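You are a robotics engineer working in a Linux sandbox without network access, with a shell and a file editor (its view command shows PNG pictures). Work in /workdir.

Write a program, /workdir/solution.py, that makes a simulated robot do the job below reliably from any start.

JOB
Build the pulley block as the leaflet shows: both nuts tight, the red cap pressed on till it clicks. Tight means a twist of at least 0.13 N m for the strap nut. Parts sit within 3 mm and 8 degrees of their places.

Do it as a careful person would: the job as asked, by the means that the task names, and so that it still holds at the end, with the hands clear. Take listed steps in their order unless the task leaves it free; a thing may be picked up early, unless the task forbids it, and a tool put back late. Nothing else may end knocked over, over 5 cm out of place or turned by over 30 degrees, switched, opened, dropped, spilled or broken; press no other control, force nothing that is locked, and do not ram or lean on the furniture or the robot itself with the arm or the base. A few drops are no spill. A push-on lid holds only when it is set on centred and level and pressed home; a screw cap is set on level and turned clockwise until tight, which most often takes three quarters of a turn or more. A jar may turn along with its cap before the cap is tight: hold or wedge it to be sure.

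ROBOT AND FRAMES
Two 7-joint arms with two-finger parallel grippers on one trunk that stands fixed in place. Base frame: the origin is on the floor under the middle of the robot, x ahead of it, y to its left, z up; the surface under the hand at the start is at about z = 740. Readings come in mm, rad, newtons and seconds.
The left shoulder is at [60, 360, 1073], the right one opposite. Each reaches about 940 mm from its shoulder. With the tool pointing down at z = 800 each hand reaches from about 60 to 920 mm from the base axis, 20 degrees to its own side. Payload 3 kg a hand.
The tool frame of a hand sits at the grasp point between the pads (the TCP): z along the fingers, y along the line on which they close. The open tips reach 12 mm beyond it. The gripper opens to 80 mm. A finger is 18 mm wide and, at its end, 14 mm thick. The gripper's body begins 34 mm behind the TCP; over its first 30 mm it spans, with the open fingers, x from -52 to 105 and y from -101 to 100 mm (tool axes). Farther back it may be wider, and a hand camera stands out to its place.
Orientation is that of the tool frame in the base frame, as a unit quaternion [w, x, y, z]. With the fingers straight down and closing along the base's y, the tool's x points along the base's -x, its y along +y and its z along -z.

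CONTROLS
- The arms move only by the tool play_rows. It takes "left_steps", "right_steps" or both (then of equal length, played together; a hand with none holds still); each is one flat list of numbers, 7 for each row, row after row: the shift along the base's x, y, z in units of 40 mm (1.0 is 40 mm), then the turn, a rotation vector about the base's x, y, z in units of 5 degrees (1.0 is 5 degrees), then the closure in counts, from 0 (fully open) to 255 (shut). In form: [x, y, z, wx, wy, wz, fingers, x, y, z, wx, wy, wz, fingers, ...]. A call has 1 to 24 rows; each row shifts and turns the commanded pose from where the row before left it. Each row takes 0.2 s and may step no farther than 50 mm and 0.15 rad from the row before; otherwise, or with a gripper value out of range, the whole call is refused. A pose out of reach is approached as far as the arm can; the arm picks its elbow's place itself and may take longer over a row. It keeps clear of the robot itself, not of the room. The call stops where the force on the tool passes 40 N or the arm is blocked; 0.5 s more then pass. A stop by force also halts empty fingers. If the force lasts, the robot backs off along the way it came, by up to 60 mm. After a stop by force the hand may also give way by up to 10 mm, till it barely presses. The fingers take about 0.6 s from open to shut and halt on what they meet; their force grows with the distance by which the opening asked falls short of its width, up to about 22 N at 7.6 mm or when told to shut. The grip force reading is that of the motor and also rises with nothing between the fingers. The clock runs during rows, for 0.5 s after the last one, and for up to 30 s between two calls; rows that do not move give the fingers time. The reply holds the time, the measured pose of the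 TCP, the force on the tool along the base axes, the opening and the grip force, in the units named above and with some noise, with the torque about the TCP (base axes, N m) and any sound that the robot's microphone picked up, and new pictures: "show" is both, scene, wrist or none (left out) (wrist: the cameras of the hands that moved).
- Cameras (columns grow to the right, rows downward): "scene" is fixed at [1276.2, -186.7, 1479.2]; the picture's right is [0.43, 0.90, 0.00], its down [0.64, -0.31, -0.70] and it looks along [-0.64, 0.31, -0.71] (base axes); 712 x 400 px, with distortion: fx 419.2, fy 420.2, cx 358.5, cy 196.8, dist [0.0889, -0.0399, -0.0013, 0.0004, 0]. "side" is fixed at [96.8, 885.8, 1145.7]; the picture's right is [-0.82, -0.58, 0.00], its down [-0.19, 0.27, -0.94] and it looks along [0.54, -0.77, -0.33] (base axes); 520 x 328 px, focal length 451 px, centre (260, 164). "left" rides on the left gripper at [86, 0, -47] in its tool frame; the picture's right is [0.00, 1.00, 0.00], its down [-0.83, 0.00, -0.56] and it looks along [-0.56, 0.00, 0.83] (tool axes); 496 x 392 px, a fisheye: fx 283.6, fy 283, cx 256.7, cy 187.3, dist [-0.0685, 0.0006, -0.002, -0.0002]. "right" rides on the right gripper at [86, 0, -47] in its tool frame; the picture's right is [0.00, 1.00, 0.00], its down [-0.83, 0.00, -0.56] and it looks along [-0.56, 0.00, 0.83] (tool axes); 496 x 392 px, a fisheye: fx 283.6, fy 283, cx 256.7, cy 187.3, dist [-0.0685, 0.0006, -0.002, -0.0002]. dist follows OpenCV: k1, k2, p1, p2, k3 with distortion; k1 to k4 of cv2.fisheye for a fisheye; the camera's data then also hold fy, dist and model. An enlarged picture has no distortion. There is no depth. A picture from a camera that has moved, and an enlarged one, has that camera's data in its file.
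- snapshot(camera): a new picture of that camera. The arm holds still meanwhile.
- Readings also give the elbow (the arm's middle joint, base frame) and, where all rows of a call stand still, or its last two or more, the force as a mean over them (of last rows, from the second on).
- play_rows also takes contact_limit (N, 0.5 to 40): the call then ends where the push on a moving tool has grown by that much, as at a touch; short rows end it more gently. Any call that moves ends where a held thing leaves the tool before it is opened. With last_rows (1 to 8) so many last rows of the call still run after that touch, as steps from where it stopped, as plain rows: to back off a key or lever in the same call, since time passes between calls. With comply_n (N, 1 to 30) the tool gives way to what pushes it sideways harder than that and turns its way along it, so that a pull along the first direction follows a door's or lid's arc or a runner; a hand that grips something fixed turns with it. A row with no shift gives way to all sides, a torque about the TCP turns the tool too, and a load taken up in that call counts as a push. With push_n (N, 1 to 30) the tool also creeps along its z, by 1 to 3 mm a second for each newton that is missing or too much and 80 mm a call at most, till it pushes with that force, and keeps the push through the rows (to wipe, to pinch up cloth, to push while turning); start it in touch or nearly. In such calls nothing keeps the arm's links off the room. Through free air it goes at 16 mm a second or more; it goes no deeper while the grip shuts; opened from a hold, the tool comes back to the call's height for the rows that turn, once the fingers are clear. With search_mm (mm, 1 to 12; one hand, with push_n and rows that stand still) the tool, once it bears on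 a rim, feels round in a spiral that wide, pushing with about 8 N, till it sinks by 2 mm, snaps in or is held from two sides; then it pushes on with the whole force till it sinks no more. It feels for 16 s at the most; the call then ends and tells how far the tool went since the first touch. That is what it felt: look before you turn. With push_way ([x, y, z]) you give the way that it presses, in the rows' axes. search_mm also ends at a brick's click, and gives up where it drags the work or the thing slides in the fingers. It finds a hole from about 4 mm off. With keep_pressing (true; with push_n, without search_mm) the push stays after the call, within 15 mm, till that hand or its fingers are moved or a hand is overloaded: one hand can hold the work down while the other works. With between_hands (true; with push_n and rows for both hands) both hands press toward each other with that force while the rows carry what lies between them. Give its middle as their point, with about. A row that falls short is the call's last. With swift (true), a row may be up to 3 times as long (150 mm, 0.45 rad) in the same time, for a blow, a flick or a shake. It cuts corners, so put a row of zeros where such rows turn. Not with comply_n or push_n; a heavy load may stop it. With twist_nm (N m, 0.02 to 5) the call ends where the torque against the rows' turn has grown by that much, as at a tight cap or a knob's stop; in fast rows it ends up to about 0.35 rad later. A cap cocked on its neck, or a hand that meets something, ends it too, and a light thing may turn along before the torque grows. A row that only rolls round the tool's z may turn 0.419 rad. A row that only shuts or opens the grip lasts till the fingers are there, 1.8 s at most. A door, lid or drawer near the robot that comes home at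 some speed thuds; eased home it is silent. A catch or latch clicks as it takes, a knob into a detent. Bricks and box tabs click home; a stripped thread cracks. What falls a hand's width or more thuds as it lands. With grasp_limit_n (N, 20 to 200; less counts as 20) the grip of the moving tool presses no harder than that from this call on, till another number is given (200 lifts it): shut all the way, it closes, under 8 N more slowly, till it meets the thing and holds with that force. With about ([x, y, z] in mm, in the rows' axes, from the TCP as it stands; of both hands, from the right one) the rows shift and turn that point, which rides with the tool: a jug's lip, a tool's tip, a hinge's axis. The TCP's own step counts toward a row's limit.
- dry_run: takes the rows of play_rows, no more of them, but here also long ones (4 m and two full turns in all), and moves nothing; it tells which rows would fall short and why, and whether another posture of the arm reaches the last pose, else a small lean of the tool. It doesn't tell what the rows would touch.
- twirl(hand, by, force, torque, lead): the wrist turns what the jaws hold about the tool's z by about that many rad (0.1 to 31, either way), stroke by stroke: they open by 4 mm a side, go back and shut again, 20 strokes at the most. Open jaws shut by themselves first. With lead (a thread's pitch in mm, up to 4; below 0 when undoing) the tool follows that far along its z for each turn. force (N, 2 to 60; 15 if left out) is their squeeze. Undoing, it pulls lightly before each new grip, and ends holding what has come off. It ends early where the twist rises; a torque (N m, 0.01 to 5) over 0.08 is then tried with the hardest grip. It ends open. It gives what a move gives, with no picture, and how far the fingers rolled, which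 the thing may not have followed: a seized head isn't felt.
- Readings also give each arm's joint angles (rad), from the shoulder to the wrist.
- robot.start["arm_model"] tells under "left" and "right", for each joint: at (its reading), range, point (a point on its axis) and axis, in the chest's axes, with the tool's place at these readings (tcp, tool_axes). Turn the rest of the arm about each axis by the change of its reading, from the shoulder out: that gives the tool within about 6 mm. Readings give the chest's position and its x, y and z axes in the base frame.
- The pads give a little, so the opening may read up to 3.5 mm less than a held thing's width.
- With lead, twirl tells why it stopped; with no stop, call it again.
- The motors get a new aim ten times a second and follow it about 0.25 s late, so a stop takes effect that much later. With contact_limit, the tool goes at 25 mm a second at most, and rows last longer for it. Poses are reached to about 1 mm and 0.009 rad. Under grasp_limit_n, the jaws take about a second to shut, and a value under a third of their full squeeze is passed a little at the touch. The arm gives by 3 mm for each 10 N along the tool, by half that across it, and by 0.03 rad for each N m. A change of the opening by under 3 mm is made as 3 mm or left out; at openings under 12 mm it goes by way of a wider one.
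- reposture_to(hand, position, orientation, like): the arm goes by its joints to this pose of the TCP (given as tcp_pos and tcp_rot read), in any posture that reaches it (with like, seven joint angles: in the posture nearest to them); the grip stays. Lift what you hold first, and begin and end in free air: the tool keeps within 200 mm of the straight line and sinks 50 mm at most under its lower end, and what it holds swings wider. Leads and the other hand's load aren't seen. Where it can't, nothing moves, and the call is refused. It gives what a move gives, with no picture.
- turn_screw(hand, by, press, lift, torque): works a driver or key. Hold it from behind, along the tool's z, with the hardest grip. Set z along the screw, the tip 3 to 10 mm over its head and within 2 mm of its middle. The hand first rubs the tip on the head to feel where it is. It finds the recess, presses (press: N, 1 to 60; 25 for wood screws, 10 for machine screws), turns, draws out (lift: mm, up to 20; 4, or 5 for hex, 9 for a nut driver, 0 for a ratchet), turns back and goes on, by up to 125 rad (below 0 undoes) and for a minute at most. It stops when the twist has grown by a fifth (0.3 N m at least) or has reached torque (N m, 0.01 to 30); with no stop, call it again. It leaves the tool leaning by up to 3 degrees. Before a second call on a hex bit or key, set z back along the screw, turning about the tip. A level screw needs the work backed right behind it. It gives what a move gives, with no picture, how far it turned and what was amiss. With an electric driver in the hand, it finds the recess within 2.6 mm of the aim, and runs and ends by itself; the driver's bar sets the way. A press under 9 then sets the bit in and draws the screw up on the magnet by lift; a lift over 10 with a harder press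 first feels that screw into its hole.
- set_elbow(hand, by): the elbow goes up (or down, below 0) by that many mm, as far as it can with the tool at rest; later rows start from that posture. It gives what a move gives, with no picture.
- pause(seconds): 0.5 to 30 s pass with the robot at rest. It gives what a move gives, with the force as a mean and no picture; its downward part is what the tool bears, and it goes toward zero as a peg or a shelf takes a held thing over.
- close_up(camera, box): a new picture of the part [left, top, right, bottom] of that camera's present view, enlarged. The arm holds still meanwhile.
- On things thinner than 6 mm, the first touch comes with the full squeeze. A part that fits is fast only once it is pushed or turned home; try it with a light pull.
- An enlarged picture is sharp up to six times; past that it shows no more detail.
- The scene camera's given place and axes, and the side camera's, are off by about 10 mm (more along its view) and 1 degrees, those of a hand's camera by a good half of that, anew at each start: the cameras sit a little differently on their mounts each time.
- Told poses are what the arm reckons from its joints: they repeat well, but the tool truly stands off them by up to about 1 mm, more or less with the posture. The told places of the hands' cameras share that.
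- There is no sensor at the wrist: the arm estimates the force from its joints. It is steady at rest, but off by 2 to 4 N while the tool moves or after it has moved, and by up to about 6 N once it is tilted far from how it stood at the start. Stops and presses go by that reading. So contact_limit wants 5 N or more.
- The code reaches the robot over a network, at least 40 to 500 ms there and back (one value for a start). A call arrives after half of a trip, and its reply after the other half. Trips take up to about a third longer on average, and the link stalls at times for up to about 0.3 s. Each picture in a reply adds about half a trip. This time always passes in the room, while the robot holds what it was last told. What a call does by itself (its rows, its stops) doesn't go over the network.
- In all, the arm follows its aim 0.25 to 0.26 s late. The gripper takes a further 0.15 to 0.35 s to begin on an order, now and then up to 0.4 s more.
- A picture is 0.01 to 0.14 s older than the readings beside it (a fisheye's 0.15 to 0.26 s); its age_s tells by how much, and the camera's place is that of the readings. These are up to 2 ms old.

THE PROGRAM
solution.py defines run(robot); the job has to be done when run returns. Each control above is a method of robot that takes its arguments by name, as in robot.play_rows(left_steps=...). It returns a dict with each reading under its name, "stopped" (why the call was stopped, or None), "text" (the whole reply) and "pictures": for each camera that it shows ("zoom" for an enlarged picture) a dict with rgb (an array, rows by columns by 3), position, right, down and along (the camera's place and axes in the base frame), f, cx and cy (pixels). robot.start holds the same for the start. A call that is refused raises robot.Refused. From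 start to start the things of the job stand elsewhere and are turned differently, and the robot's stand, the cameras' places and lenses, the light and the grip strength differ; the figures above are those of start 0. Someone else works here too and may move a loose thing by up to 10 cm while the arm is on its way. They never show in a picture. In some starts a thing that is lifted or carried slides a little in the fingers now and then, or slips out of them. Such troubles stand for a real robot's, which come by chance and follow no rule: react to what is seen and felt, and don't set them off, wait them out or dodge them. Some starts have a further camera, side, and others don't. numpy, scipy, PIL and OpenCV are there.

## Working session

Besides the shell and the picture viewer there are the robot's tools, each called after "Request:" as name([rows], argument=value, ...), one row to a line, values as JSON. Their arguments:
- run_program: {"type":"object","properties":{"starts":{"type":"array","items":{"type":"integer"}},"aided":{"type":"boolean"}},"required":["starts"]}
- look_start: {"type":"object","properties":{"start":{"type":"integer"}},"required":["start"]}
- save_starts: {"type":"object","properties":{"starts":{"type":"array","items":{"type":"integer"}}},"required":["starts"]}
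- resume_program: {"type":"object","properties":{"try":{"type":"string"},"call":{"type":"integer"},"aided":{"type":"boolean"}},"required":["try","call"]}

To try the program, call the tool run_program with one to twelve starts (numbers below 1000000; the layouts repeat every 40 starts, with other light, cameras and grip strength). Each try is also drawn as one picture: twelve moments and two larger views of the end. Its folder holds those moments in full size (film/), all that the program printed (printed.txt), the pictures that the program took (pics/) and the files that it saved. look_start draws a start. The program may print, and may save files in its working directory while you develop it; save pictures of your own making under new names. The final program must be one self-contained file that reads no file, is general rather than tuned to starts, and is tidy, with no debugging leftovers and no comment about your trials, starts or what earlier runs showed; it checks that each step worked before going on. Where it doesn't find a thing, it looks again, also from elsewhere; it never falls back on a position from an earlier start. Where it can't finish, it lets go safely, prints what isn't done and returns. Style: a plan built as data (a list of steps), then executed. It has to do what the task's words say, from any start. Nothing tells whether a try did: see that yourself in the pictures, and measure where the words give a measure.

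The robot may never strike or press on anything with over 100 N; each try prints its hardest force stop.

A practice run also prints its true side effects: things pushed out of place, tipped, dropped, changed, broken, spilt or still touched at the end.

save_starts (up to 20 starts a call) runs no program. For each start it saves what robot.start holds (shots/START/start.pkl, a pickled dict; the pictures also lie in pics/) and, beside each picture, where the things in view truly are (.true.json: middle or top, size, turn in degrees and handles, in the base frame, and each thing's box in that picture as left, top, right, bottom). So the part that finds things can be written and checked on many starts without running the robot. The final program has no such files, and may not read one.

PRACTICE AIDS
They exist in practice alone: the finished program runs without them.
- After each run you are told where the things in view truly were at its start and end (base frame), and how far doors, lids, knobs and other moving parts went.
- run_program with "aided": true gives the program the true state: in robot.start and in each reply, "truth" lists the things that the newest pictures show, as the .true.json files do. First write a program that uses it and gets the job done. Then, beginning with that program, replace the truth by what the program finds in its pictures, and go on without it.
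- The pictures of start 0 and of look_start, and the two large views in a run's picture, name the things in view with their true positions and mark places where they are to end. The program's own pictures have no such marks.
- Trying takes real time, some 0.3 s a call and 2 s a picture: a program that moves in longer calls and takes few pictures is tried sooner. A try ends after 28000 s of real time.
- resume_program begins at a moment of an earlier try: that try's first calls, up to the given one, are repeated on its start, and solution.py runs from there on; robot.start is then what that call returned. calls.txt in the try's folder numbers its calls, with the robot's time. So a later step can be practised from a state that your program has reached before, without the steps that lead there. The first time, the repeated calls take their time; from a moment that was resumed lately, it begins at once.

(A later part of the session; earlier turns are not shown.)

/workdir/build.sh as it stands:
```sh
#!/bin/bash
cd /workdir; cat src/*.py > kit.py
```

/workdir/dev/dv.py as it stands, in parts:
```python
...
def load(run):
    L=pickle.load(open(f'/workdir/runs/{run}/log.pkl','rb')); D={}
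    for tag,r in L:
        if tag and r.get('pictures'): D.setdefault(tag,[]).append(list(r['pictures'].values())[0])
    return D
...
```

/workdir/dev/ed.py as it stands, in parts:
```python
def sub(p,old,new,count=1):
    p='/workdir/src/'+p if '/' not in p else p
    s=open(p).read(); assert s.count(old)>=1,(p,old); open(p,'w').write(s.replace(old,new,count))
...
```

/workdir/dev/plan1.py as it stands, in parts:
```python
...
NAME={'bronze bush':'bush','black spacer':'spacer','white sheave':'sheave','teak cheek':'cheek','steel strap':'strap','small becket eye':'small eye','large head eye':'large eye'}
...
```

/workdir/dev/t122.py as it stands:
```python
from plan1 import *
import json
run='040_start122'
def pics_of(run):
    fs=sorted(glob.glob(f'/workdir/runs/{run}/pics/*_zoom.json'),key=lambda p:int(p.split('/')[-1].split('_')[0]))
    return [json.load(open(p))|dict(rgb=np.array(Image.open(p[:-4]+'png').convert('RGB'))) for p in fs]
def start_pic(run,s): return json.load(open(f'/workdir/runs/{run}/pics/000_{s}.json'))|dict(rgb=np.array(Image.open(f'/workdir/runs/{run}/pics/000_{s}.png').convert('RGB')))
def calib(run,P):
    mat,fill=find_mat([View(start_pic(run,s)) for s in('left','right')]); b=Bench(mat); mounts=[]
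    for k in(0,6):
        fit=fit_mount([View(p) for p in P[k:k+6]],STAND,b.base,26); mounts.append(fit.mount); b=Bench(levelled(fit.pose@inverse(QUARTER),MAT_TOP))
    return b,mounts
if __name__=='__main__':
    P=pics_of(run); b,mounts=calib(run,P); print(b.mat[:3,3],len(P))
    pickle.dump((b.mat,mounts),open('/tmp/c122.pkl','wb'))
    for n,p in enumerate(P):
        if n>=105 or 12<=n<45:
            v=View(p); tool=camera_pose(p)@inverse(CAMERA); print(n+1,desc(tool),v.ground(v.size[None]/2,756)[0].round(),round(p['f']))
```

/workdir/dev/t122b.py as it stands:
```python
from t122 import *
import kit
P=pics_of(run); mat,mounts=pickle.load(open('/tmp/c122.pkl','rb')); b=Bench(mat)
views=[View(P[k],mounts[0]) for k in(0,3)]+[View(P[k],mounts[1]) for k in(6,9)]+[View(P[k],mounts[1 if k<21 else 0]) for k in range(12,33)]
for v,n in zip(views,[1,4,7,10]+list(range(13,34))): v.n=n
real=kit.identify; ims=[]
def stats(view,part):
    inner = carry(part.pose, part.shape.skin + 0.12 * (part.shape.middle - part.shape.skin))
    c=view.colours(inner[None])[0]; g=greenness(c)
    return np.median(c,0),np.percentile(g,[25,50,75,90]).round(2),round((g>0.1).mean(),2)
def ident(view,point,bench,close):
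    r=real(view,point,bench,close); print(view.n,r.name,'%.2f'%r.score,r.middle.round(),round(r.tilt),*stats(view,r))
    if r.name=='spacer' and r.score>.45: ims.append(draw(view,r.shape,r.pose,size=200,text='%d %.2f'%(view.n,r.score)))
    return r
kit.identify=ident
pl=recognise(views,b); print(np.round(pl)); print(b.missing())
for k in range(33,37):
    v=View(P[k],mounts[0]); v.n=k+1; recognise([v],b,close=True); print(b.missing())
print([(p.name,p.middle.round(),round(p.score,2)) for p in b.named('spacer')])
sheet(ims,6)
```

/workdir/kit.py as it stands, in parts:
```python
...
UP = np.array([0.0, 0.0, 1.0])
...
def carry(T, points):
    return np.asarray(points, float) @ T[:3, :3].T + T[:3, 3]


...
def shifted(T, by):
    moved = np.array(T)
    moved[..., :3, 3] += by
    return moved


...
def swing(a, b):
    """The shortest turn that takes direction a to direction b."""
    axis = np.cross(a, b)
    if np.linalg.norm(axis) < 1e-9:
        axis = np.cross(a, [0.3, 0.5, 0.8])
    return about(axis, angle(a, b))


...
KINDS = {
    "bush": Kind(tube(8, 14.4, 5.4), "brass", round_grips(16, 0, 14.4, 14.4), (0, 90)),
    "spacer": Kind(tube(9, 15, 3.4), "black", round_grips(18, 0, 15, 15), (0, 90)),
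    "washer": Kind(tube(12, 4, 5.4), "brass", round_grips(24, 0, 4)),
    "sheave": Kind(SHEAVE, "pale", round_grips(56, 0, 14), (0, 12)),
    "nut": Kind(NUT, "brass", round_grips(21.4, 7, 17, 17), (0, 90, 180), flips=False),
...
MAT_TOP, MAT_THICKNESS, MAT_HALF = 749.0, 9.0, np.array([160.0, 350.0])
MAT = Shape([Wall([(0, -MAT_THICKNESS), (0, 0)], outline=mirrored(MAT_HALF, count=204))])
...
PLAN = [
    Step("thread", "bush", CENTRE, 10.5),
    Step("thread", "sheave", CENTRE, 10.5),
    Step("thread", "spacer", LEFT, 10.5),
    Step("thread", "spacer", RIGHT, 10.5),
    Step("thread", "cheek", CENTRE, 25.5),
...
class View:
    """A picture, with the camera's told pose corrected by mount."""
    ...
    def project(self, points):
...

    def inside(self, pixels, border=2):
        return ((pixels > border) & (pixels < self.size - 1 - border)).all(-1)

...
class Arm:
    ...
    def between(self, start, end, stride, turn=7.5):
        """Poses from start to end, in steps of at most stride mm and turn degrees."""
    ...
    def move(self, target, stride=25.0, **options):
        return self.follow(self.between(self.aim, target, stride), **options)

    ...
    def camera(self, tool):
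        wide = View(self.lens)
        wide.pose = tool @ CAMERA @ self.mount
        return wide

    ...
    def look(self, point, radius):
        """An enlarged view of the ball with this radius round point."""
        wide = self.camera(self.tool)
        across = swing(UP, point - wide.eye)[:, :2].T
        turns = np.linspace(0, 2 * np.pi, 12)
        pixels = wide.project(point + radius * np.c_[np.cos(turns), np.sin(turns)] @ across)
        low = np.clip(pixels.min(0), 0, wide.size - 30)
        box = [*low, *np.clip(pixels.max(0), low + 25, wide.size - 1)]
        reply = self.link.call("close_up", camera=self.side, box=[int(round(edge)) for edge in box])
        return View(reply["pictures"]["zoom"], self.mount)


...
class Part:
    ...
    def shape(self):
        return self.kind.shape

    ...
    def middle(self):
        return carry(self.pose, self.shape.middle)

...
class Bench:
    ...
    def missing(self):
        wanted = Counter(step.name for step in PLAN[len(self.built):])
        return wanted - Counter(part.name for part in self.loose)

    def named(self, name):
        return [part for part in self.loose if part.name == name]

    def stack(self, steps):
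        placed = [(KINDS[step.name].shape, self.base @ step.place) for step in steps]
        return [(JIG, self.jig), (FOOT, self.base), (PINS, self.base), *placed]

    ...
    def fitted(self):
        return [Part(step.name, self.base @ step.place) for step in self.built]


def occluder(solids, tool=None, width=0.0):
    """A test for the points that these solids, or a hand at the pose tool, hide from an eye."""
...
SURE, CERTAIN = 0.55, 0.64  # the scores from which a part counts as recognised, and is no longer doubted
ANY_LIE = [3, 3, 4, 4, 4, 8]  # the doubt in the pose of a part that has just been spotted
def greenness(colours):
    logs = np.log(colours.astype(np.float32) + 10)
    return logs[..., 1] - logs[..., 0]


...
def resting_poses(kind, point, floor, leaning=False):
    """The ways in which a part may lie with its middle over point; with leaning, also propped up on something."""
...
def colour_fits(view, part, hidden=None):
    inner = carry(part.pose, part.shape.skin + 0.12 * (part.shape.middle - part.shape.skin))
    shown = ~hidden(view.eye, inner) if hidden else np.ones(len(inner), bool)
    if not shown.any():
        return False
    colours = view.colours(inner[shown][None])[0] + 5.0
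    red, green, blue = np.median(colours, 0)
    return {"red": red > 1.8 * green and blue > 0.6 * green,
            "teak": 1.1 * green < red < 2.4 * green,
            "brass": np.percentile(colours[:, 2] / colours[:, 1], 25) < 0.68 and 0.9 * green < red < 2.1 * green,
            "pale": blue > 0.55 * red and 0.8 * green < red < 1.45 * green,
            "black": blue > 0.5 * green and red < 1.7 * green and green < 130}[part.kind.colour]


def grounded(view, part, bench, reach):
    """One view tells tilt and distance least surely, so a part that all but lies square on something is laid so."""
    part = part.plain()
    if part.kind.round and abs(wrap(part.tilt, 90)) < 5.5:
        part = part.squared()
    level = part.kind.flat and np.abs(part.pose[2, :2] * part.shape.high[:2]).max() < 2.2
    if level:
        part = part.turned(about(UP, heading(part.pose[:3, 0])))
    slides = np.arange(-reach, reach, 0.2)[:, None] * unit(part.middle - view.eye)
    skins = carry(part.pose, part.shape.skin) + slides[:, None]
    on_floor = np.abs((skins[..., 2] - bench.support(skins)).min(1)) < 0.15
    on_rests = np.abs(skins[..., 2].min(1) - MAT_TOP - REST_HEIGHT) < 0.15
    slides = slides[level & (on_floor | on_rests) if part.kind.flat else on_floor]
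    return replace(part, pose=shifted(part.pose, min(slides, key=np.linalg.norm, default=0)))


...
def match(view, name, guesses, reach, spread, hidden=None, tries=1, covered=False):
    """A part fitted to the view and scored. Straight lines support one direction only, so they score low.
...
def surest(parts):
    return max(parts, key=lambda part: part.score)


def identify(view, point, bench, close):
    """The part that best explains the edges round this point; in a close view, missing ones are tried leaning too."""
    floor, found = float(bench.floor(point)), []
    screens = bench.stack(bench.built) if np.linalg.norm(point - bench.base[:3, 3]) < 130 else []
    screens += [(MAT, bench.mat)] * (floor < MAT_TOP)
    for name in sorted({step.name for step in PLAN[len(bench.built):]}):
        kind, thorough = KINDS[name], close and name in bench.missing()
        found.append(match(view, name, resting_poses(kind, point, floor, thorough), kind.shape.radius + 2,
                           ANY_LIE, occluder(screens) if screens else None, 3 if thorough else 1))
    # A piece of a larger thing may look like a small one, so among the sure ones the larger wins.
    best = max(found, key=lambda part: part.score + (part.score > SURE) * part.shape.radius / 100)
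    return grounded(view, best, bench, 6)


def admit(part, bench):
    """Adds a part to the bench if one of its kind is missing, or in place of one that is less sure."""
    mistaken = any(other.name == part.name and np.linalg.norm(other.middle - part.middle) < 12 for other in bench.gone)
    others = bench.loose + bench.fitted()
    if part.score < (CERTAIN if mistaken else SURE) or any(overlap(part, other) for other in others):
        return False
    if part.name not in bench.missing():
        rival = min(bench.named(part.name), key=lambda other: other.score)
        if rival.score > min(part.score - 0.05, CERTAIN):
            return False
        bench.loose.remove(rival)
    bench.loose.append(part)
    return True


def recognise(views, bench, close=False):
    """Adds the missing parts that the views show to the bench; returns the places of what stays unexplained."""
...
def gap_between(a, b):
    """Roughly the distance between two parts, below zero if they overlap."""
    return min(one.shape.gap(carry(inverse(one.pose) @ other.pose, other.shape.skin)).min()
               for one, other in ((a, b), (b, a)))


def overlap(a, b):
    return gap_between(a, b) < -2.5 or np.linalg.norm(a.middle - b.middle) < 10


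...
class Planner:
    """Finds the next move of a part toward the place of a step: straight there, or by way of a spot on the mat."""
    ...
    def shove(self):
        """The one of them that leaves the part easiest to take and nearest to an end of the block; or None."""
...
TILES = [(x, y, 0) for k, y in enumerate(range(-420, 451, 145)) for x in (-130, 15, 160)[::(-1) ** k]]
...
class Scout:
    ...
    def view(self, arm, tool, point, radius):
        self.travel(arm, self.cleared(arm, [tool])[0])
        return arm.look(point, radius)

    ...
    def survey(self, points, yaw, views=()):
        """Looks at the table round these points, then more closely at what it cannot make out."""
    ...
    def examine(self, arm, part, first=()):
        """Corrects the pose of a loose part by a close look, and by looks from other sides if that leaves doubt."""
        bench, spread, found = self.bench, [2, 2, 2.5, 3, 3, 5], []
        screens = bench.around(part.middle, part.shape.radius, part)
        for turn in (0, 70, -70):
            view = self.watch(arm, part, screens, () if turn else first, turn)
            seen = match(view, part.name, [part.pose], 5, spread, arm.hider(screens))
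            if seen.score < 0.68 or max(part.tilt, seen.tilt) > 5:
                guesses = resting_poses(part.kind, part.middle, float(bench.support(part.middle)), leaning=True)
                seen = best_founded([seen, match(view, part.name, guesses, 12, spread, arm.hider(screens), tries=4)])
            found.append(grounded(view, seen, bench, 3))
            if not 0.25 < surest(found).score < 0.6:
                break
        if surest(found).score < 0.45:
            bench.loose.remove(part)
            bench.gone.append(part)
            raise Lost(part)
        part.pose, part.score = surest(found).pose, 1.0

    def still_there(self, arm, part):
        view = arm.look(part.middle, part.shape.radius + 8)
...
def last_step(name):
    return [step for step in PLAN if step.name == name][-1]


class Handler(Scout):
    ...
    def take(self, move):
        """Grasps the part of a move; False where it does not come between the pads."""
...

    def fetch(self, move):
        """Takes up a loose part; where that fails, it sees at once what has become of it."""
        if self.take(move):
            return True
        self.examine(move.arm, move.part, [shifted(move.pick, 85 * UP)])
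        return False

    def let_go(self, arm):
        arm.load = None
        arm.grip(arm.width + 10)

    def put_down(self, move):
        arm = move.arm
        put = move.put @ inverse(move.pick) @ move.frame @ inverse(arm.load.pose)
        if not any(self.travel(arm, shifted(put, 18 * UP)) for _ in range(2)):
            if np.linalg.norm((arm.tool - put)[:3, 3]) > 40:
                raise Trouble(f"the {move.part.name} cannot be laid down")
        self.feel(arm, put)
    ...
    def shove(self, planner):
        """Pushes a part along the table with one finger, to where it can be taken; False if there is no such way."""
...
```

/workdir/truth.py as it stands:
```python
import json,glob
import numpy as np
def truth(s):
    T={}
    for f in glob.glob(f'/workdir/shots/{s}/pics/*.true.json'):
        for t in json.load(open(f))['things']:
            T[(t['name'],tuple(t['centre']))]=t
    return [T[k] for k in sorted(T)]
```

```bash
cd /workdir && cat src/a_geometry.py && cat > dev/e.py <<'EOF'
from ed import *
sub('e_arm.py','''        across = swing(UP, point - wide.eye)[:, :2].T
        turns = np.linspace(0, 2 * np.pi, 12)
        pixels = wide.project(point + radius * np.c_[np.cos(turns), np.sin(turns)] @ across)
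''','''        pixels = wide.project(wide.halo(point, radius, 12))
''')
sub('d_vision.py','''    def inside(self, pixels, border=2):''','''    def halo(self, point, radius, count):
        """Points on a circle round point that faces the camera."""
        turns = np.linspace(0, 2 * np.pi, count)
        return point + radius * np.c_[np.cos(turns), np.sin(turns)] @ swing(UP, point - self.eye)[:, :2].T

    def inside(self, pixels, border=2):''')
between('g_finding.py','    colours = view.colours(inner[shown][None])[0] + 5.0','def grounded','''    within, around = view.colours(inner[shown]), view.colours(view.halo(part.middle, 1.3 * part.shape.radius, 60))
    # The mat's lettering has a spacer's outline, but there the green shows through.
    printed = np.percentile(greenness(within), 75) > 0.82 * np.percentile(greenness(around), 75) > 0.09
    colours = within + 5.0
    red, green, blue = np.median(colours, 0)
    return {"red": red > 1.8 * green and blue > 0.6 * green,
            "teak": 1.1 * green < red < 2.4 * green,
            "brass": np.percentile(colours[:, 2] / colours[:, 1], 25) < 0.68 and 0.9 * green < red < 2.1 * green,
            "pale": blue > 0.55 * red and 0.8 * green < red < 1.45 * green,
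            "black": blue > 0.5 * green and red < 1.7 * green and green < 130 and not printed}[part.kind.colour]


''')
between('g_finding.py','def identify','def admit','''def identify(view, point, bench, close):
    """The new part that best explains the edges round point; in a close view, missing ones are tried leaning too."""
    floor, found = float(bench.floor(point)), []
    screens = bench.stack(bench.built) if np.linalg.norm(point - bench.base[:3, 3]) < 130 else []
    screens += [(MAT, bench.mat)] * (floor < MAT_TOP)
    for name in sorted({step.name for step in PLAN[len(bench.built):]}):
        kind, thorough = KINDS[name], close and name in bench.missing()
        part = match(view, name, resting_poses(kind, point, floor, thorough), kind.shape.radius + 2, ANY_LIE,
                     occluder(screens) if screens else None, 3 if thorough else 1)
        part = grounded(view, part, bench, 6)
        found.append(replace(part, score=0.0) if clashes(part, bench) else part)
    # A piece of a larger thing may look like a small one, so among the sure ones the larger wins.
    return max(found, key=lambda part: part.score + (part.score > SURE) * part.shape.radius / 100)


''')
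sub('g_finding.py','''    others = bench.loose + bench.fitted()
    if part.score < (CERTAIN if mistaken else SURE) or any(overlap(part, other) for other in others):
''','''    if part.score < (CERTAIN if mistaken else SURE) or clashes(part, bench):
''')
between('g_finding.py','def overlap',None,'''def clashes(part, bench):
    """Whether a known part is where this one would be."""
    return any(gap_between(part, other) < -2.5 or np.linalg.norm(part.middle - other.middle) < 10
               for other in bench.loose + bench.fitted()
               if np.linalg.norm(part.middle - other.middle) < part.shape.radius + other.shape.radius)
''')
sub('j_scout.py','''        """Corrects the pose of a loose part by a close look, and by looks from other sides if that leaves doubt."""
''','''        """Corrects the pose of a loose part by a close look, and more if that leaves doubt; returns the best score."""
''')
sub('j_scout.py','''        part.pose, part.score = surest(found).pose, 1.0
''','''        part.pose, part.score = surest(found).pose, 1.0
        return surest(found).score
''')
between('k_builder.py','    def fetch','    def let_go','''    def fetch(self, move):
        """Takes up a loose part; where that fails, it sees at once what has become of it.

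        Where it fails again and again, a doubtful part is sought elsewhere, and in the end it is shoved along.
        """
        if self.take(move):
            return True
        part = move.part
        score = self.examine(move.arm, part, [shifted(move.pick, 85 * UP)])
        if part.failures == 2 and score < CERTAIN:
            part.score = score
            self.survey(carry(self.bench.mat, TILES), 65)
        elif part.failures % 4 == 0:
            self.shove(Planner(self.arms, self.bench, part, last_step(part.name)))
        return False

''')
EOF
./py dev/e.py && ./build.sh && grep -n "overlap" kit.py; time ./py dev/t122b.py | awk '$3>0.45 || /Counter|spacer.,/'
```

```text
"""Builds the pulley block of the leaflet with two arms and their hand cameras.

Lengths are in mm and poses are 4 x 4 matrices. The frame of a part has its origin in the middle of its
underside and its z along its bore.
"""
import contextlib
import functools
import itertools
from collections import Counter
from dataclasses import dataclass, field, replace

import cv2
import numpy as np
from scipy.spatial import ConvexHull, KDTree
from scipy.spatial.transform import Rotation

# ---------------------------------------------------------------- poses

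UP = np.array([0.0, 0.0, 1.0])


def unit(v):
    v = np.asarray(v, float)
    return v / np.maximum(np.linalg.norm(v, axis=-1, keepdims=True), 1e-12)


def pose(at=(0, 0, 0), turn=None):
    T = np.eye(4)
    T[:3, 3] = at
    if turn is not None:
        T[:3, :3] = turn
    return T


def about(axis, degrees):
    return Rotation.from_rotvec(unit(axis) * np.radians(degrees)).as_matrix()


def rotvec(R):
    return Rotation.from_matrix(R).as_rotvec()


def inverse(T):
    return pose(-T[:3, :3].T @ T[:3, 3], T[:3, :3].T)


def carry(T, points):
    return np.asarray(points, float) @ T[:3, :3].T + T[:3, 3]


def carry_all(poses, points):
    """The points as each of a stack of poses carries them."""
    return points @ poses[:, :3, :3].transpose(0, 2, 1) + poses[:, None, :3, 3]


def shifted(T, by):
    moved = np.array(T)
    moved[..., :3, 3] += by
    return moved


def twisted(T, twist):
    """T shifted by the first three numbers and turned about its origin by the last three."""
    return pose(T[:3, 3] + twist[:3], Rotation.from_rotvec(twist[3:]).as_matrix() @ T[:3, :3])


def offset_from(start, end):
    """The twist that takes one pose to another."""
    return np.r_[end[:3, 3] - start[:3, 3], rotvec(end[:3, :3] @ start[:3, :3].T)]


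def turn_between(a, b):
    """The angle between two poses, or between stacks of poses."""
    return np.degrees(np.arccos(np.clip(((a[..., :3, :3] * b[..., :3, :3]).sum((-2, -1)) - 1) / 2, -1, 1)))


def levelled(T, height):
    return pose([*T[:2, 3], height], about(UP, heading(T[:3, 0])))


def swing(a, b):
    """The shortest turn that takes direction a to direction b."""
    axis = np.cross(a, b)
    if np.linalg.norm(axis) < 1e-9:
        axis = np.cross(a, [0.3, 0.5, 0.8])
    return about(axis, angle(a, b))


def angle(a, b):
    return float(np.degrees(np.arccos(np.clip(unit(a) @ unit(b), -1, 1))))


def heading(v):
    return np.degrees(np.arctan2(v[..., 1], v[..., 0]))


def lean(T):
    """The angle between the tool's z and straight down, for a pose or a stack of poses."""
    return np.degrees(np.arccos(np.clip(-T[..., 2, 2], -1, 1)))


def wrap(degrees, period=360):
    return (degrees + period / 2) % period - period / 2


def hand_turn(yaw=0.0, pitch=0.0, roll=0.0):
    """Fingers down with the camera toward the robot; a positive pitch lowers the camera."""
    return about(UP, yaw) @ about((1, 0, 0), roll) @ about((0, -1, 0), pitch) @ np.diag([-1.0, 1.0, -1.0])


1187:    """Roughly the distance between two parts, below zero if they overlap."""
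30 large eye 0.46 [481. 243. 757.] 0 [ 98. 123. 108.] [0.13 0.2  0.22 0.23] 0.81
24 small eye 0.74 [491. -10. 755.] 10 [113.5 112.  100.5] [-0.06 -0.04  0.05  0.24] 0.23
22 nut 0.73 [784.  27. 750.] 10 [124.  90.  32.] [-0.31 -0.28 -0.21 -0.07] 0.02
19 large eye 0.65 [491. -79. 755.] 6 [190.5 177.5 162. ] [-0.08 -0.06 -0.01  0.07] 0.08
25 bush 0.80 [465. 110. 756.] 0 [84.  58.  26.5] [-0.37 -0.29 -0.24 -0.11] 0.0
27 bush 0.72 [763. 168. 756.] 0 [54.5 49.5 26. ] [-0.29 -0.1  -0.02  0.  ] 0.0
30 large eye 0.46 [480. 239. 757.] 1 [ 99. 125. 109.] [0.11 0.18 0.22 0.23] 0.76
24 bush 0.81 [472.  42. 756.] 0 [60.  52.  25.5] [-0.27 -0.22 -0.11 -0.05] 0.0
16 cheek 0.75 [ 720. -268.  760.] 0 [166.5  96.5  57. ] [-0.52 -0.5  -0.46 -0.36] 0.0
28 sheave 0.82 [732. 261. 756.] 0 [209.5 193.5 172. ] [-0.11 -0.08 -0.07 -0.05] 0.0
1 strap 0.78 [725.   1. 759.] 0 [142.5 133.  120. ] [-0.06 -0.05 -0.03  0.14] 0.14
1 cap 0.79 [676. -23. 756.] 0 [168.5  52.   42. ] [-1.09 -0.97 -0.82 -0.74] 0.0
29 spacer 0.74 [554. 301. 757.] 0 [73.  70.5 67. ] [-0.04 -0.04 -0.02  0.05] 0.0
30 spacer 0.78 [511. 311. 756.] 0 [75.  71.5 67.5] [-0.04 -0.03  0.11  0.14] 0.31
25 washer 0.79 [537. 156. 751.] 0 [239.  197.5  98. ] [-0.17 -0.14 -0.09 -0.05] 0.0
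16 nut 0.79 [ 819. -290.  748.] 0 [158.5  93.   23.5] [-0.51 -0.45 -0.1  -0.  ] 0.0
30 spacer 0.84 [501. 235. 756.] 0 [51.  49.5 46. ] [-0.04 -0.02  0.13  0.16] 0.35
29 spacer 0.82 [670. 295. 756.] 0 [33.5 37.  31. ] [-0.04  0.    0.12  0.17] 0.4
17 cheek 0.76 [ 615. -268.  760.] 0 [160.  95.  60.] [-0.51 -0.49 -0.45 -0.41] 0.0
32 sheave 0.72 [666. 394. 747.] 0 [249. 254. 249.] [0.02 0.02 0.02 0.02] 0.0
18 cheek 0.76 [ 510. -268.  760.] 0 [170.  101.5  64.5] [-0.52 -0.48 -0.45 -0.4 ] 0.0
25 large eye 0.48 [480. 239. 757.] 0 [ 99. 121. 106.] [0.12 0.2  0.22 0.23] 0.79
26 sheave 0.77 [595. 229. 756.] 0 [243. 249. 244.] [0.02 0.02 0.02 0.03] 0.0
[[ 480.  239.  757.]
 [ 671.  426.  747.]
 [ 461.  287.  756.]
 [ 457.  343.  756.]
 [ 461.  317.  756.]
 [ 396.  180.  747.]
 [ 396.   75.  747.]
 [ 401.  500.  747.]
 [ 815.  207.  747.]
 [ 668.  360.  747.]
 [ 763.  344.  756.]]
Counter()
Counter()
Counter()
Counter()
Counter()
[('spacer', array([554., 301., 757.]), np.float64(0.74)), ('spacer', array([511., 311., 756.]), np.float64(0.78)), ('spacer', array([501., 235., 756.]), np.float64(0.84)), ('spacer', array([670., 295., 756.]), np.float64(0.82))]
real	0m50.820s
user	0m50.553s
sys	0m0.598s
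```

```bash
cd /workdir && cat > dev/reg.py <<'EOF'
from t122 import *
import os,kit
from multiprocessing import Pool
def one(run):
    cv2.setNumThreads(1); t=time.process_time()
    fs=sorted(glob.glob(f'/workdir/runs/{run}/pics/*_zoom.json'),key=lambda p:int(p.split('/')[-1].split('_')[0]))[:44]
    P=[json.load(open(p))|dict(rgb=np.array(Image.open(p[:-4]+'png').convert('RGB'))) for p in fs]
    b,mounts=calib(run,P); mat=b.mat
    nr=sum(np.linalg.norm(p-arms[1].shoulder)<np.linalg.norm(p-arms[0].shoulder) for p in carry(mat,TILES))
    views=[View(P[k],mounts[0]) for k in(0,3)]+[View(P[k],mounts[1]) for k in(6,9)]+[View(P[k],mounts[1 if k<12+nr else 0]) for k in range(12,33)]
    pl=recognise(views,b)
    T=truth(int(run.split('start')[1])%40); bad=[]
    for x in T:
        if x['name'] in NAME and not any(np.linalg.norm(p.middle-x['centre'])<9 for p in b.named(NAME[x['name']])): bad.append((x['name'],np.round(x['centre']).tolist(),[k for k,q in enumerate(pl) if np.linalg.norm(q-x['centre'])<30]))
    print(run,'cpu %.0f'%(time.process_time()-t),dict(b.missing()),'unfound',bad,'low',[(p.name,p.middle.round().tolist(),round(float(p.score),2),round(p.tilt)) for p in b.loose if p.score<0.64],flush=True)
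if __name__=='__main__':
    Pool(2).map(one,sorted(os.path.basename(p) for a in sys.argv[1:] for p in glob.glob(f'/workdir/runs/{a}*')),1)
EOF
OMP_NUM_THREADS=1 OPENBLAS_NUM_THREADS=1 timeout 570 ./py dev/reg.py 040
```

```text
040_start121 cpu 68 {} unfound [] low []
040_start120 cpu 71 {} unfound [] low []
040_start122 cpu 67 {} unfound [] low []
040_start123 cpu 97 {} unfound [] low [('spacer', [638.0, 428.0, 749.0], 0.58, 90)]
040_start124 cpu 63 {} unfound [] low []
040_start125 cpu 58 {} unfound [] low []
040_start126 cpu 83 {} unfound [] low [('bush', [540.0, 269.0, 748.0], 0.62, 90), ('large eye', [623.0, 33.0, 756.0], 0.6, 7)]
040_start127 cpu 106 {} unfound [] low [('sheave', [770.0, 515.0, 747.0], 0.61, 0)]
040_start128 cpu 65 {} unfound [] low []
040_start131 cpu 65 {} unfound [] low []
040_start129 cpu 88 {'washer': 1} unfound [] low [('cap', [774.0, 82.0, 756.0], 0.62, 180)]
040_start133 cpu 89 {} unfound [] low []
```

```bash
cd /workdir && cat dev/ends.py; ./py dev/ends.py 040; cat > dev/tl.py <<'EOF'
from plan1 import *
import json
run=sys.argv[1]
fs=sorted(glob.glob(f'/workdir/runs/{run}/pics/*_zoom.json'),key=lambda p:int(p.split('/')[-1].split('_')[0]))
print(len(fs),'pics',len(open(f'/workdir/runs/{run}/calls.txt').readlines()),'calls',open(f'/workdir/runs/{run}/printed.txt').read())
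EOF
for r in runs/040_*; do echo -n "$r "; ./py dev/tl.py $(basename $r) | head -1; done; cat dev/last.py
```

```text
import sys,glob,os
from dv import *
ims=[]
for d in sorted(glob.glob(f'/workdir/runs/{sys.argv[1]}_start*'),key=lambda d:int(d.split('start')[1])):
    im=pic(os.path.basename(d),0)[::-1,::-1]; h,w=im.shape[:2]; s=min(h,w)
    im=cv2.resize(np.ascontiguousarray(im[(h-s)//2:(h+s)//2,(w-s)//2:(w+s)//2]),(360,360),interpolation=cv2.INTER_AREA)
    cv2.putText(im,d.split('_')[-1],(4,18),0,0.6,(255,255,0),1,cv2.LINE_AA); ims.append(im)
sheet(ims,4)
runs/040_start120 162 pics 603 calls The pulley block is built.
runs/040_start121 174 pics 659 calls Stopped: the cap could not be fitted.
runs/040_start122 210 pics 639 calls Stopped: the spacer could not be fitted.
runs/040_start123 155 pics 547 calls The pulley block is built.
runs/040_start124 159 pics 561 calls The pulley block is built.
runs/040_start125 162 pics 569 calls The pulley block is built.
runs/040_start126 162 pics 624 calls The pulley block is built.
runs/040_start127 152 pics 554 calls The pulley block is built.
runs/040_start128 153 pics 571 calls The pulley block is built.
runs/040_start129 206 pics 678 calls The pulley block is built.
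runs/040_start131 161 pics 587 calls The pulley block is built.
runs/040_start133 156 pics 554 calls The pulley block is built.
import sys,glob,os
from dv import *
run=sys.argv[1]; a,b=int(sys.argv[2]),int(sys.argv[3]); size=int(sys.argv[4]) if len(sys.argv)>4 else 200
fs=sorted(glob.glob(f'/workdir/runs/{run}/pics/*_zoom.png'),key=lambda p:int(p.split('/')[-1].split('_')[0]))
ims=[]
for k in list(range(len(fs)))[a:b or None]:
    im=np.array(Image.open(fs[k]).convert('RGB'))[::-1,::-1]; h,w=im.shape[:2]; s=min(h,w)
    im=cv2.resize(np.ascontiguousarray(im[(h-s)//2:(h+s)//2,(w-s)//2:(w+s)//2]),(size,size),interpolation=cv2.INTER_AREA)
    cv2.putText(im,'%d'%(k+1),(4,16),0,0.5,(255,255,0),1,cv2.LINE_AA); ims.append(im)
sheet(ims,1600//size)
```

View /tmp/a.png

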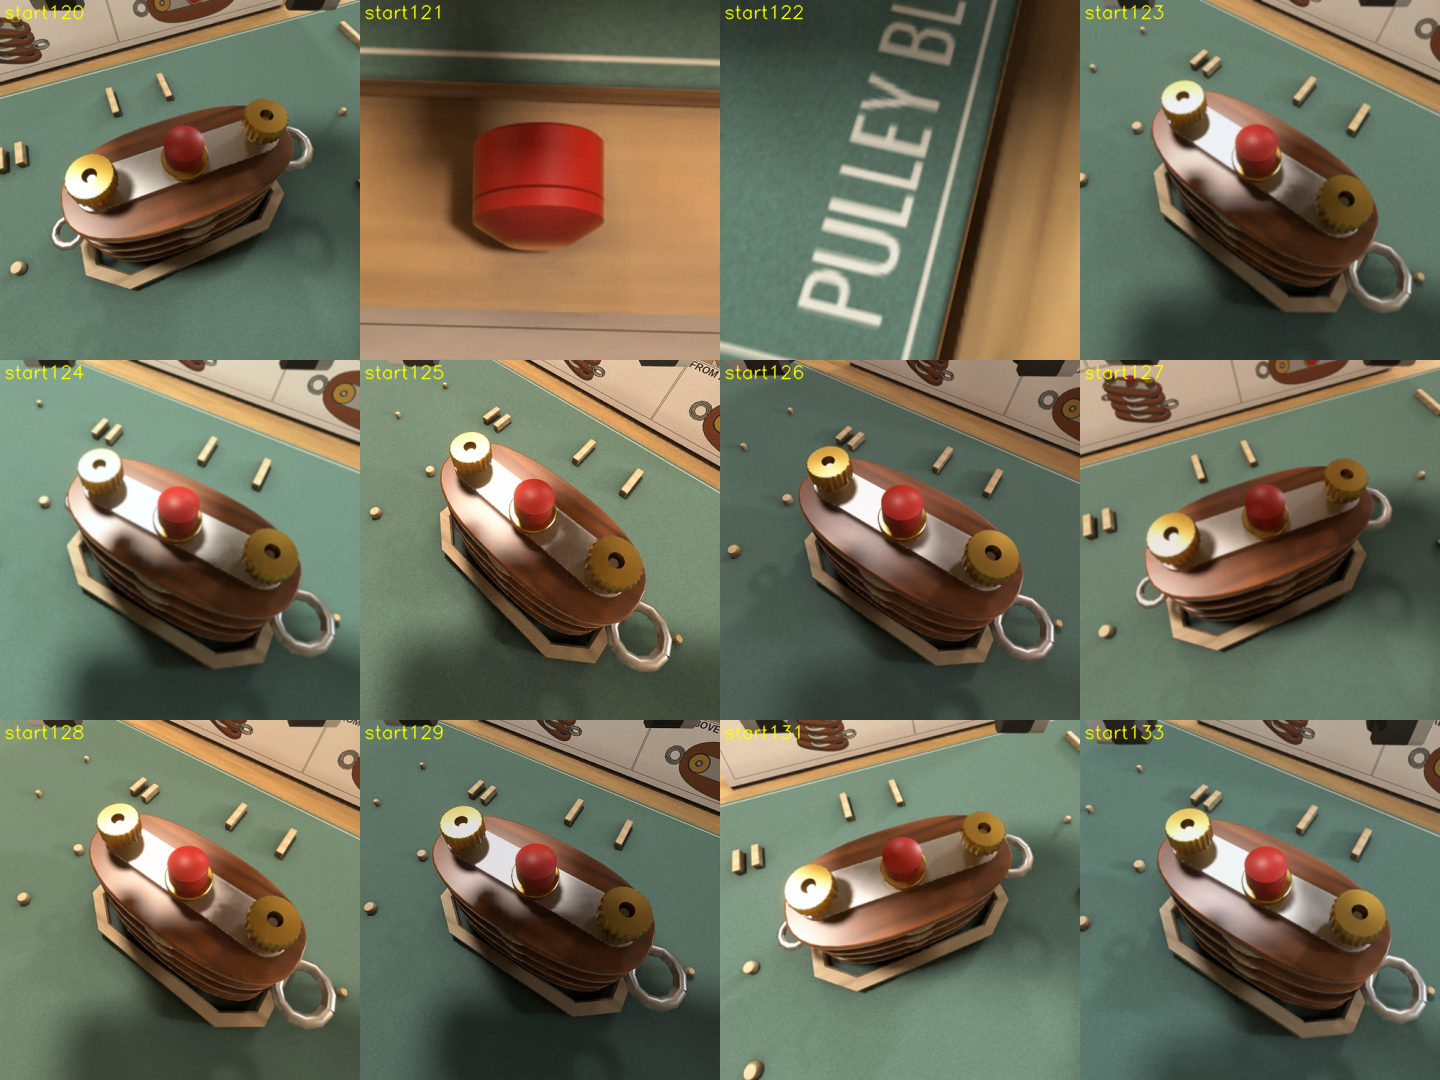

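```bash
cd /workdir && ./py dev/last.py 040_start129 32 0 100
```

```text
(no output)
```

View /tmp/a.png

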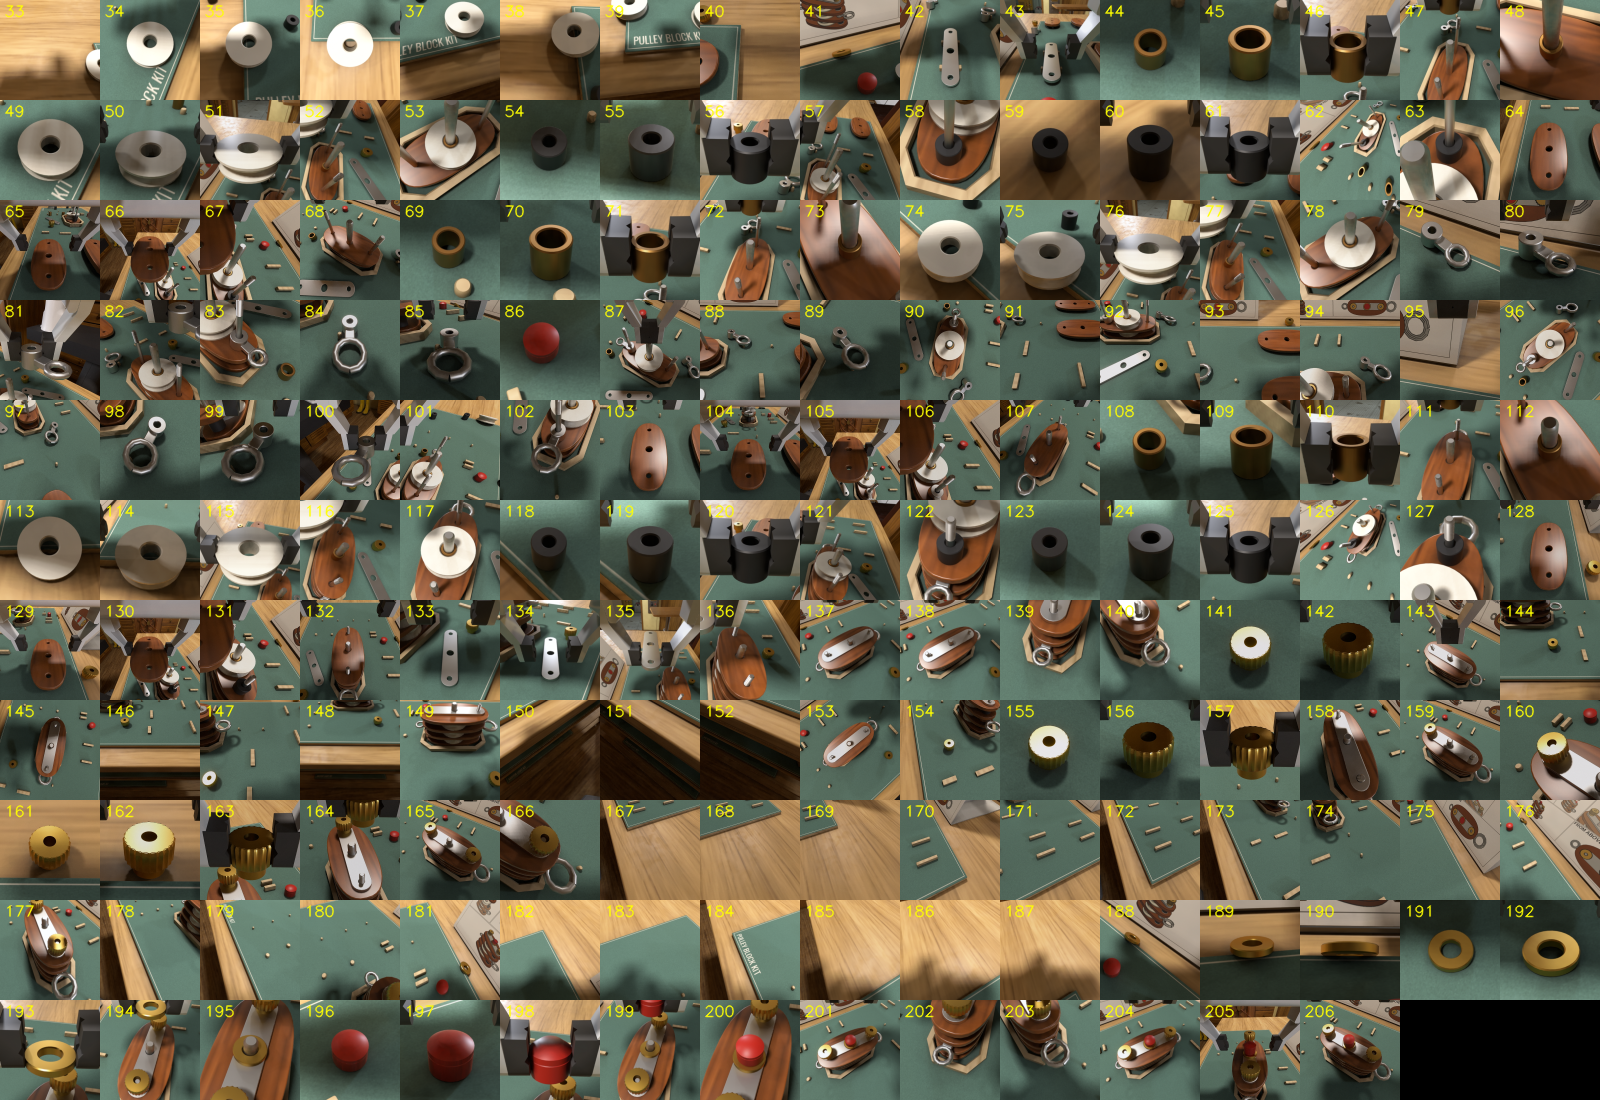

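```bash
cd /workdir && ./build.sh && awk 'length>120' kit.py | wc -l && diff <(cat src_v29/*.py) <(cat src/*.py); cat dev/mock.py | head -60; time timeout 500 ./py dev/mock.py 1 2>&1 | tail -8
```

```text
0
439a440,444
>     def halo(self, point, radius, count):
>         """Points on a circle round point that faces the camera."""
>         turns = np.linspace(0, 2 * np.pi, count)
>         return point + radius * np.c_[np.cos(turns), np.sin(turns)] @ swing(UP, point - self.eye)[:, :2].T
> 
827,829c832
<         across = swing(UP, point - wide.eye)[:, :2].T
<         turns = np.linspace(0, 2 * np.pi, 12)
<         pixels = wide.project(point + radius * np.c_[np.cos(turns), np.sin(turns)] @ across)
---
>         pixels = wide.project(wide.halo(point, radius, 12))
1048c1051,1054
<     colours = view.colours(inner[shown][None])[0] + 5.0
---
>     within, around = view.colours(inner[shown]), view.colours(view.halo(part.middle, 1.3 * part.shape.radius, 60))
>     # The mat's lettering has a spacer's outline, but there the green shows through.
>     printed = np.percentile(greenness(within), 75) > 0.82 * np.percentile(greenness(around), 75) > 0.09
>     colours = within + 5.0
1054c1060
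<             "black": blue > 0.5 * green and red < 1.7 * green and green < 130}[part.kind.colour]
---
>             "black": blue > 0.5 * green and red < 1.7 * green and green < 130 and not printed}[part.kind.colour]
1114c1120
<     """The part that best explains the edges round this point; in a close view, missing ones are tried leaning too."""
---
>     """The new part that best explains the edges round point; in a close view, missing ones are tried leaning too."""
1120,1121c1126,1129
<         found.append(match(view, name, resting_poses(kind, point, floor, thorough), kind.shape.radius + 2,
<                            ANY_LIE, occluder(screens) if screens else None, 3 if thorough else 1))
---
>         part = match(view, name, resting_poses(kind, point, floor, thorough), kind.shape.radius + 2, ANY_LIE,
>                      occluder(screens) if screens else None, 3 if thorough else 1)
>         part = grounded(view, part, bench, 6)
>         found.append(replace(part, score=0.0) if clashes(part, bench) else part)
1123,1124c1131
<     best = max(found, key=lambda part: part.score + (part.score > SURE) * part.shape.radius / 100)
<     return grounded(view, best, bench, 6)
---
>     return max(found, key=lambda part: part.score + (part.score > SURE) * part.shape.radius / 100)
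1130,1131c1137
<     others = bench.loose + bench.fitted()
<     if part.score < (CERTAIN if mistaken else SURE) or any(overlap(part, other) for other in others):
---
>     if part.score < (CERTAIN if mistaken else SURE) or clashes(part, bench):
1186,1187c1192,1196
< def overlap(a, b):
<     return gap_between(a, b) < -2.5 or np.linalg.norm(a.middle - b.middle) < 10
---
> def clashes(part, bench):
>     """Whether a known part is where this one would be."""
>     return any(gap_between(part, other) < -2.5 or np.linalg.norm(part.middle - other.middle) < 10
>                for other in bench.loose + bench.fitted()
>                if np.linalg.norm(part.middle - other.middle) < part.shape.radius + other.shape.radius)
1440c1449,1450
<             if len(found) >= 4 or found and rest:
---
>             fair = sum(move.cost < least_cost(self.taken) + 2 * RELAY_COST + 25 for move in found)
>             if fair >= (1 if rest else 4):
1725c1735
<         """Corrects the pose of a loose part by a close look, and by looks from other sides if that leaves doubt."""
---
>         """Corrects the pose of a loose part by a close look, and more if that leaves doubt; returns the best score."""
1741a1752
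>         return surest(found).score
1799c1810,1813
<         """Takes up a loose part; where that fails, it sees at once what has become of it."""
---
>         """Takes up a loose part; where that fails, it sees at once what has become of it.
> 
>         Where it fails again and again, a doubtful part is sought elsewhere, and in the end it is shoved along.
>         """
1802c1816,1822
<         self.examine(move.arm, move.part, [shifted(move.pick, 85 * UP)])
---
>         part = move.part
>         score = self.examine(move.arm, part, [shifted(move.pick, 85 * UP)])
>         if part.failures == 2 and score < CERTAIN:
>             part.score = score
>             self.survey(carry(self.bench.mat, TILES), 65)
>         elif part.failures % 4 == 0:
>             self.shove(Planner(self.arms, self.bench, part, last_step(part.name)))
"""Runs the builder on an ideal robot without pictures."""
from plan1 import *
import kit, random
class Mock:
    class Refused(Exception): pass
    def __init__(s):
        s.start=R.start; s.r={k:v for k,v in R.start.items() if k!='pictures'}; s.hold=0; s.n=0; s.snap=False
    def play_rows(s,left_steps=None,right_steps=None,**k):
        side='left' if left_steps else 'right'; rows=np.reshape(left_steps or right_steps,(-1,7)); s.n+=len(rows)
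        assert len(rows)<=24 and (np.linalg.norm(rows[:,:3],axis=1)*40<=50).all() and (np.linalg.norm(rows[:,3:6],axis=1)*np.radians(5)<=0.15).all(),rows
        p=np.array(s.r[side+'_tcp_pos']); q=Rotation.from_quat(np.roll(s.r[side+'_tcp_rot'],-1))
        for row in rows: p=p+row[:3]*40; q=Rotation.from_rotvec(np.radians(row[3:6]*5))*q
        w=80*(1-rows[-1,6]/255)
        s.r|={side+'_tcp_pos':p,side+'_tcp_rot':np.roll(q.as_quat(),1),side+'_width':w if w>1 else s.hold}
        return s.r|dict(stopped=None,text='',heard='snap' if s.snap else None)
    def twirl(s,**k): return s.r|{'stopped':'twist','fingers rolled':0.1,'text':''}
class B(Builder):
    wrong={}; verbose=False
    def examine(s,*a): pass
    def still_there(s,*a): return True
    def measure_load(s,a): return True
    def measure_pins(s,a): return True
    def measure_plates(s,a): pass
    def search_for(s,n): pass
    def take(s,m):
        s.link.robot.hold=m.grip.width
        r=super().take(m)
        if s.verbose or m.part.threaded or not r: print('   take',text(m),r)
        return r
    def inspect(s,arm,step):
        off=s.wrong.pop(PLAN.index(step)+100*(step in s.bench.built),np.eye(4))
        arm.move(shifted(arm.aim,90*UP))
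        return Part(step.name,s.bench.base@step.place@off,threaded=True)
    def push(s,arm):
        super().push(arm); s.link.robot.snap=not s.link.robot.snap
if __name__=='__main__':
  for lay in map(int,sys.argv[1:]):
    b=B(Mock()); b.bench=bench_of(lay)
    b.wrong={7:pose(turn=about(UP,12)),8:pose(turn=about(UP,-20)),11:pose((1,1,14.4)),6:pose((1,1,14.4)),1:pose((1,1,14.4)),16:pose((0,0,9)),15:pose((0,0,10),about((0,1,0),5)),14:pose((0,0,10),about((0,1,0),5)),4:pose((0,0,40),about((0,1,0),5)),114:pose((1,-1,0),about(UP,5))}
    for step in PLAN:
        try: b.carry_out(step)
        except Trouble as e: print('TROUBLE',PLAN.index(step),e); b.bench.built.append(step)
    b.square_up(); b.withdraw(); print(lay,'rows',b.link.robot.n,[desc(a.tool) for a in b.arms])
   take sheave r (664 -49 812 y75 p0 r0)->(664 -50 813 y75 p0 r0) drop 14 cost 7 sh 0.9 st 594 True
   take small eye r (659 21 795 y102 p-12 r0)->(665 22 795 y90 p-11 r0) drop 0 cost 18 grip w21 c14 a0 sh 1.0 st 642 True
   take large eye r (652 -127 795 y69 p18 r0)->(664 -129 795 y90 p18 r0) drop 0 cost 21 grip w35 c14 a0 sh 1.0 st 519 True
   take sheave r (664 -49 831 y75 p0 r0)->(664 -50 817 y75 p0 r0) drop 0 cost 0 sh 1.2 st 592 True
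   take cheek l (665 -49 838 y-90 p5 r0)->(665 -50 829 y-90 p0 r0) drop 0 cost 1 sh 1.0 st 633 True
   take strap l (665 -49 844 y-90 p5 r0)->(665 -50 838 y-90 p0 r0) drop 4 cost 1 sh 1.0 st 633 True
   take nut r (665 -6 857 y75 p0 r0)->(665 -5 848 y75 p0 r0) drop 0 cost 0 sh 1.0 st 613 True
1 rows 2194 ['(540 520 1020 y0 p0 r0)', '(540 -520 1020 y0 p0 r0)']
real	0m26.084s
user	0m43.416s
sys	0m5.518s
```

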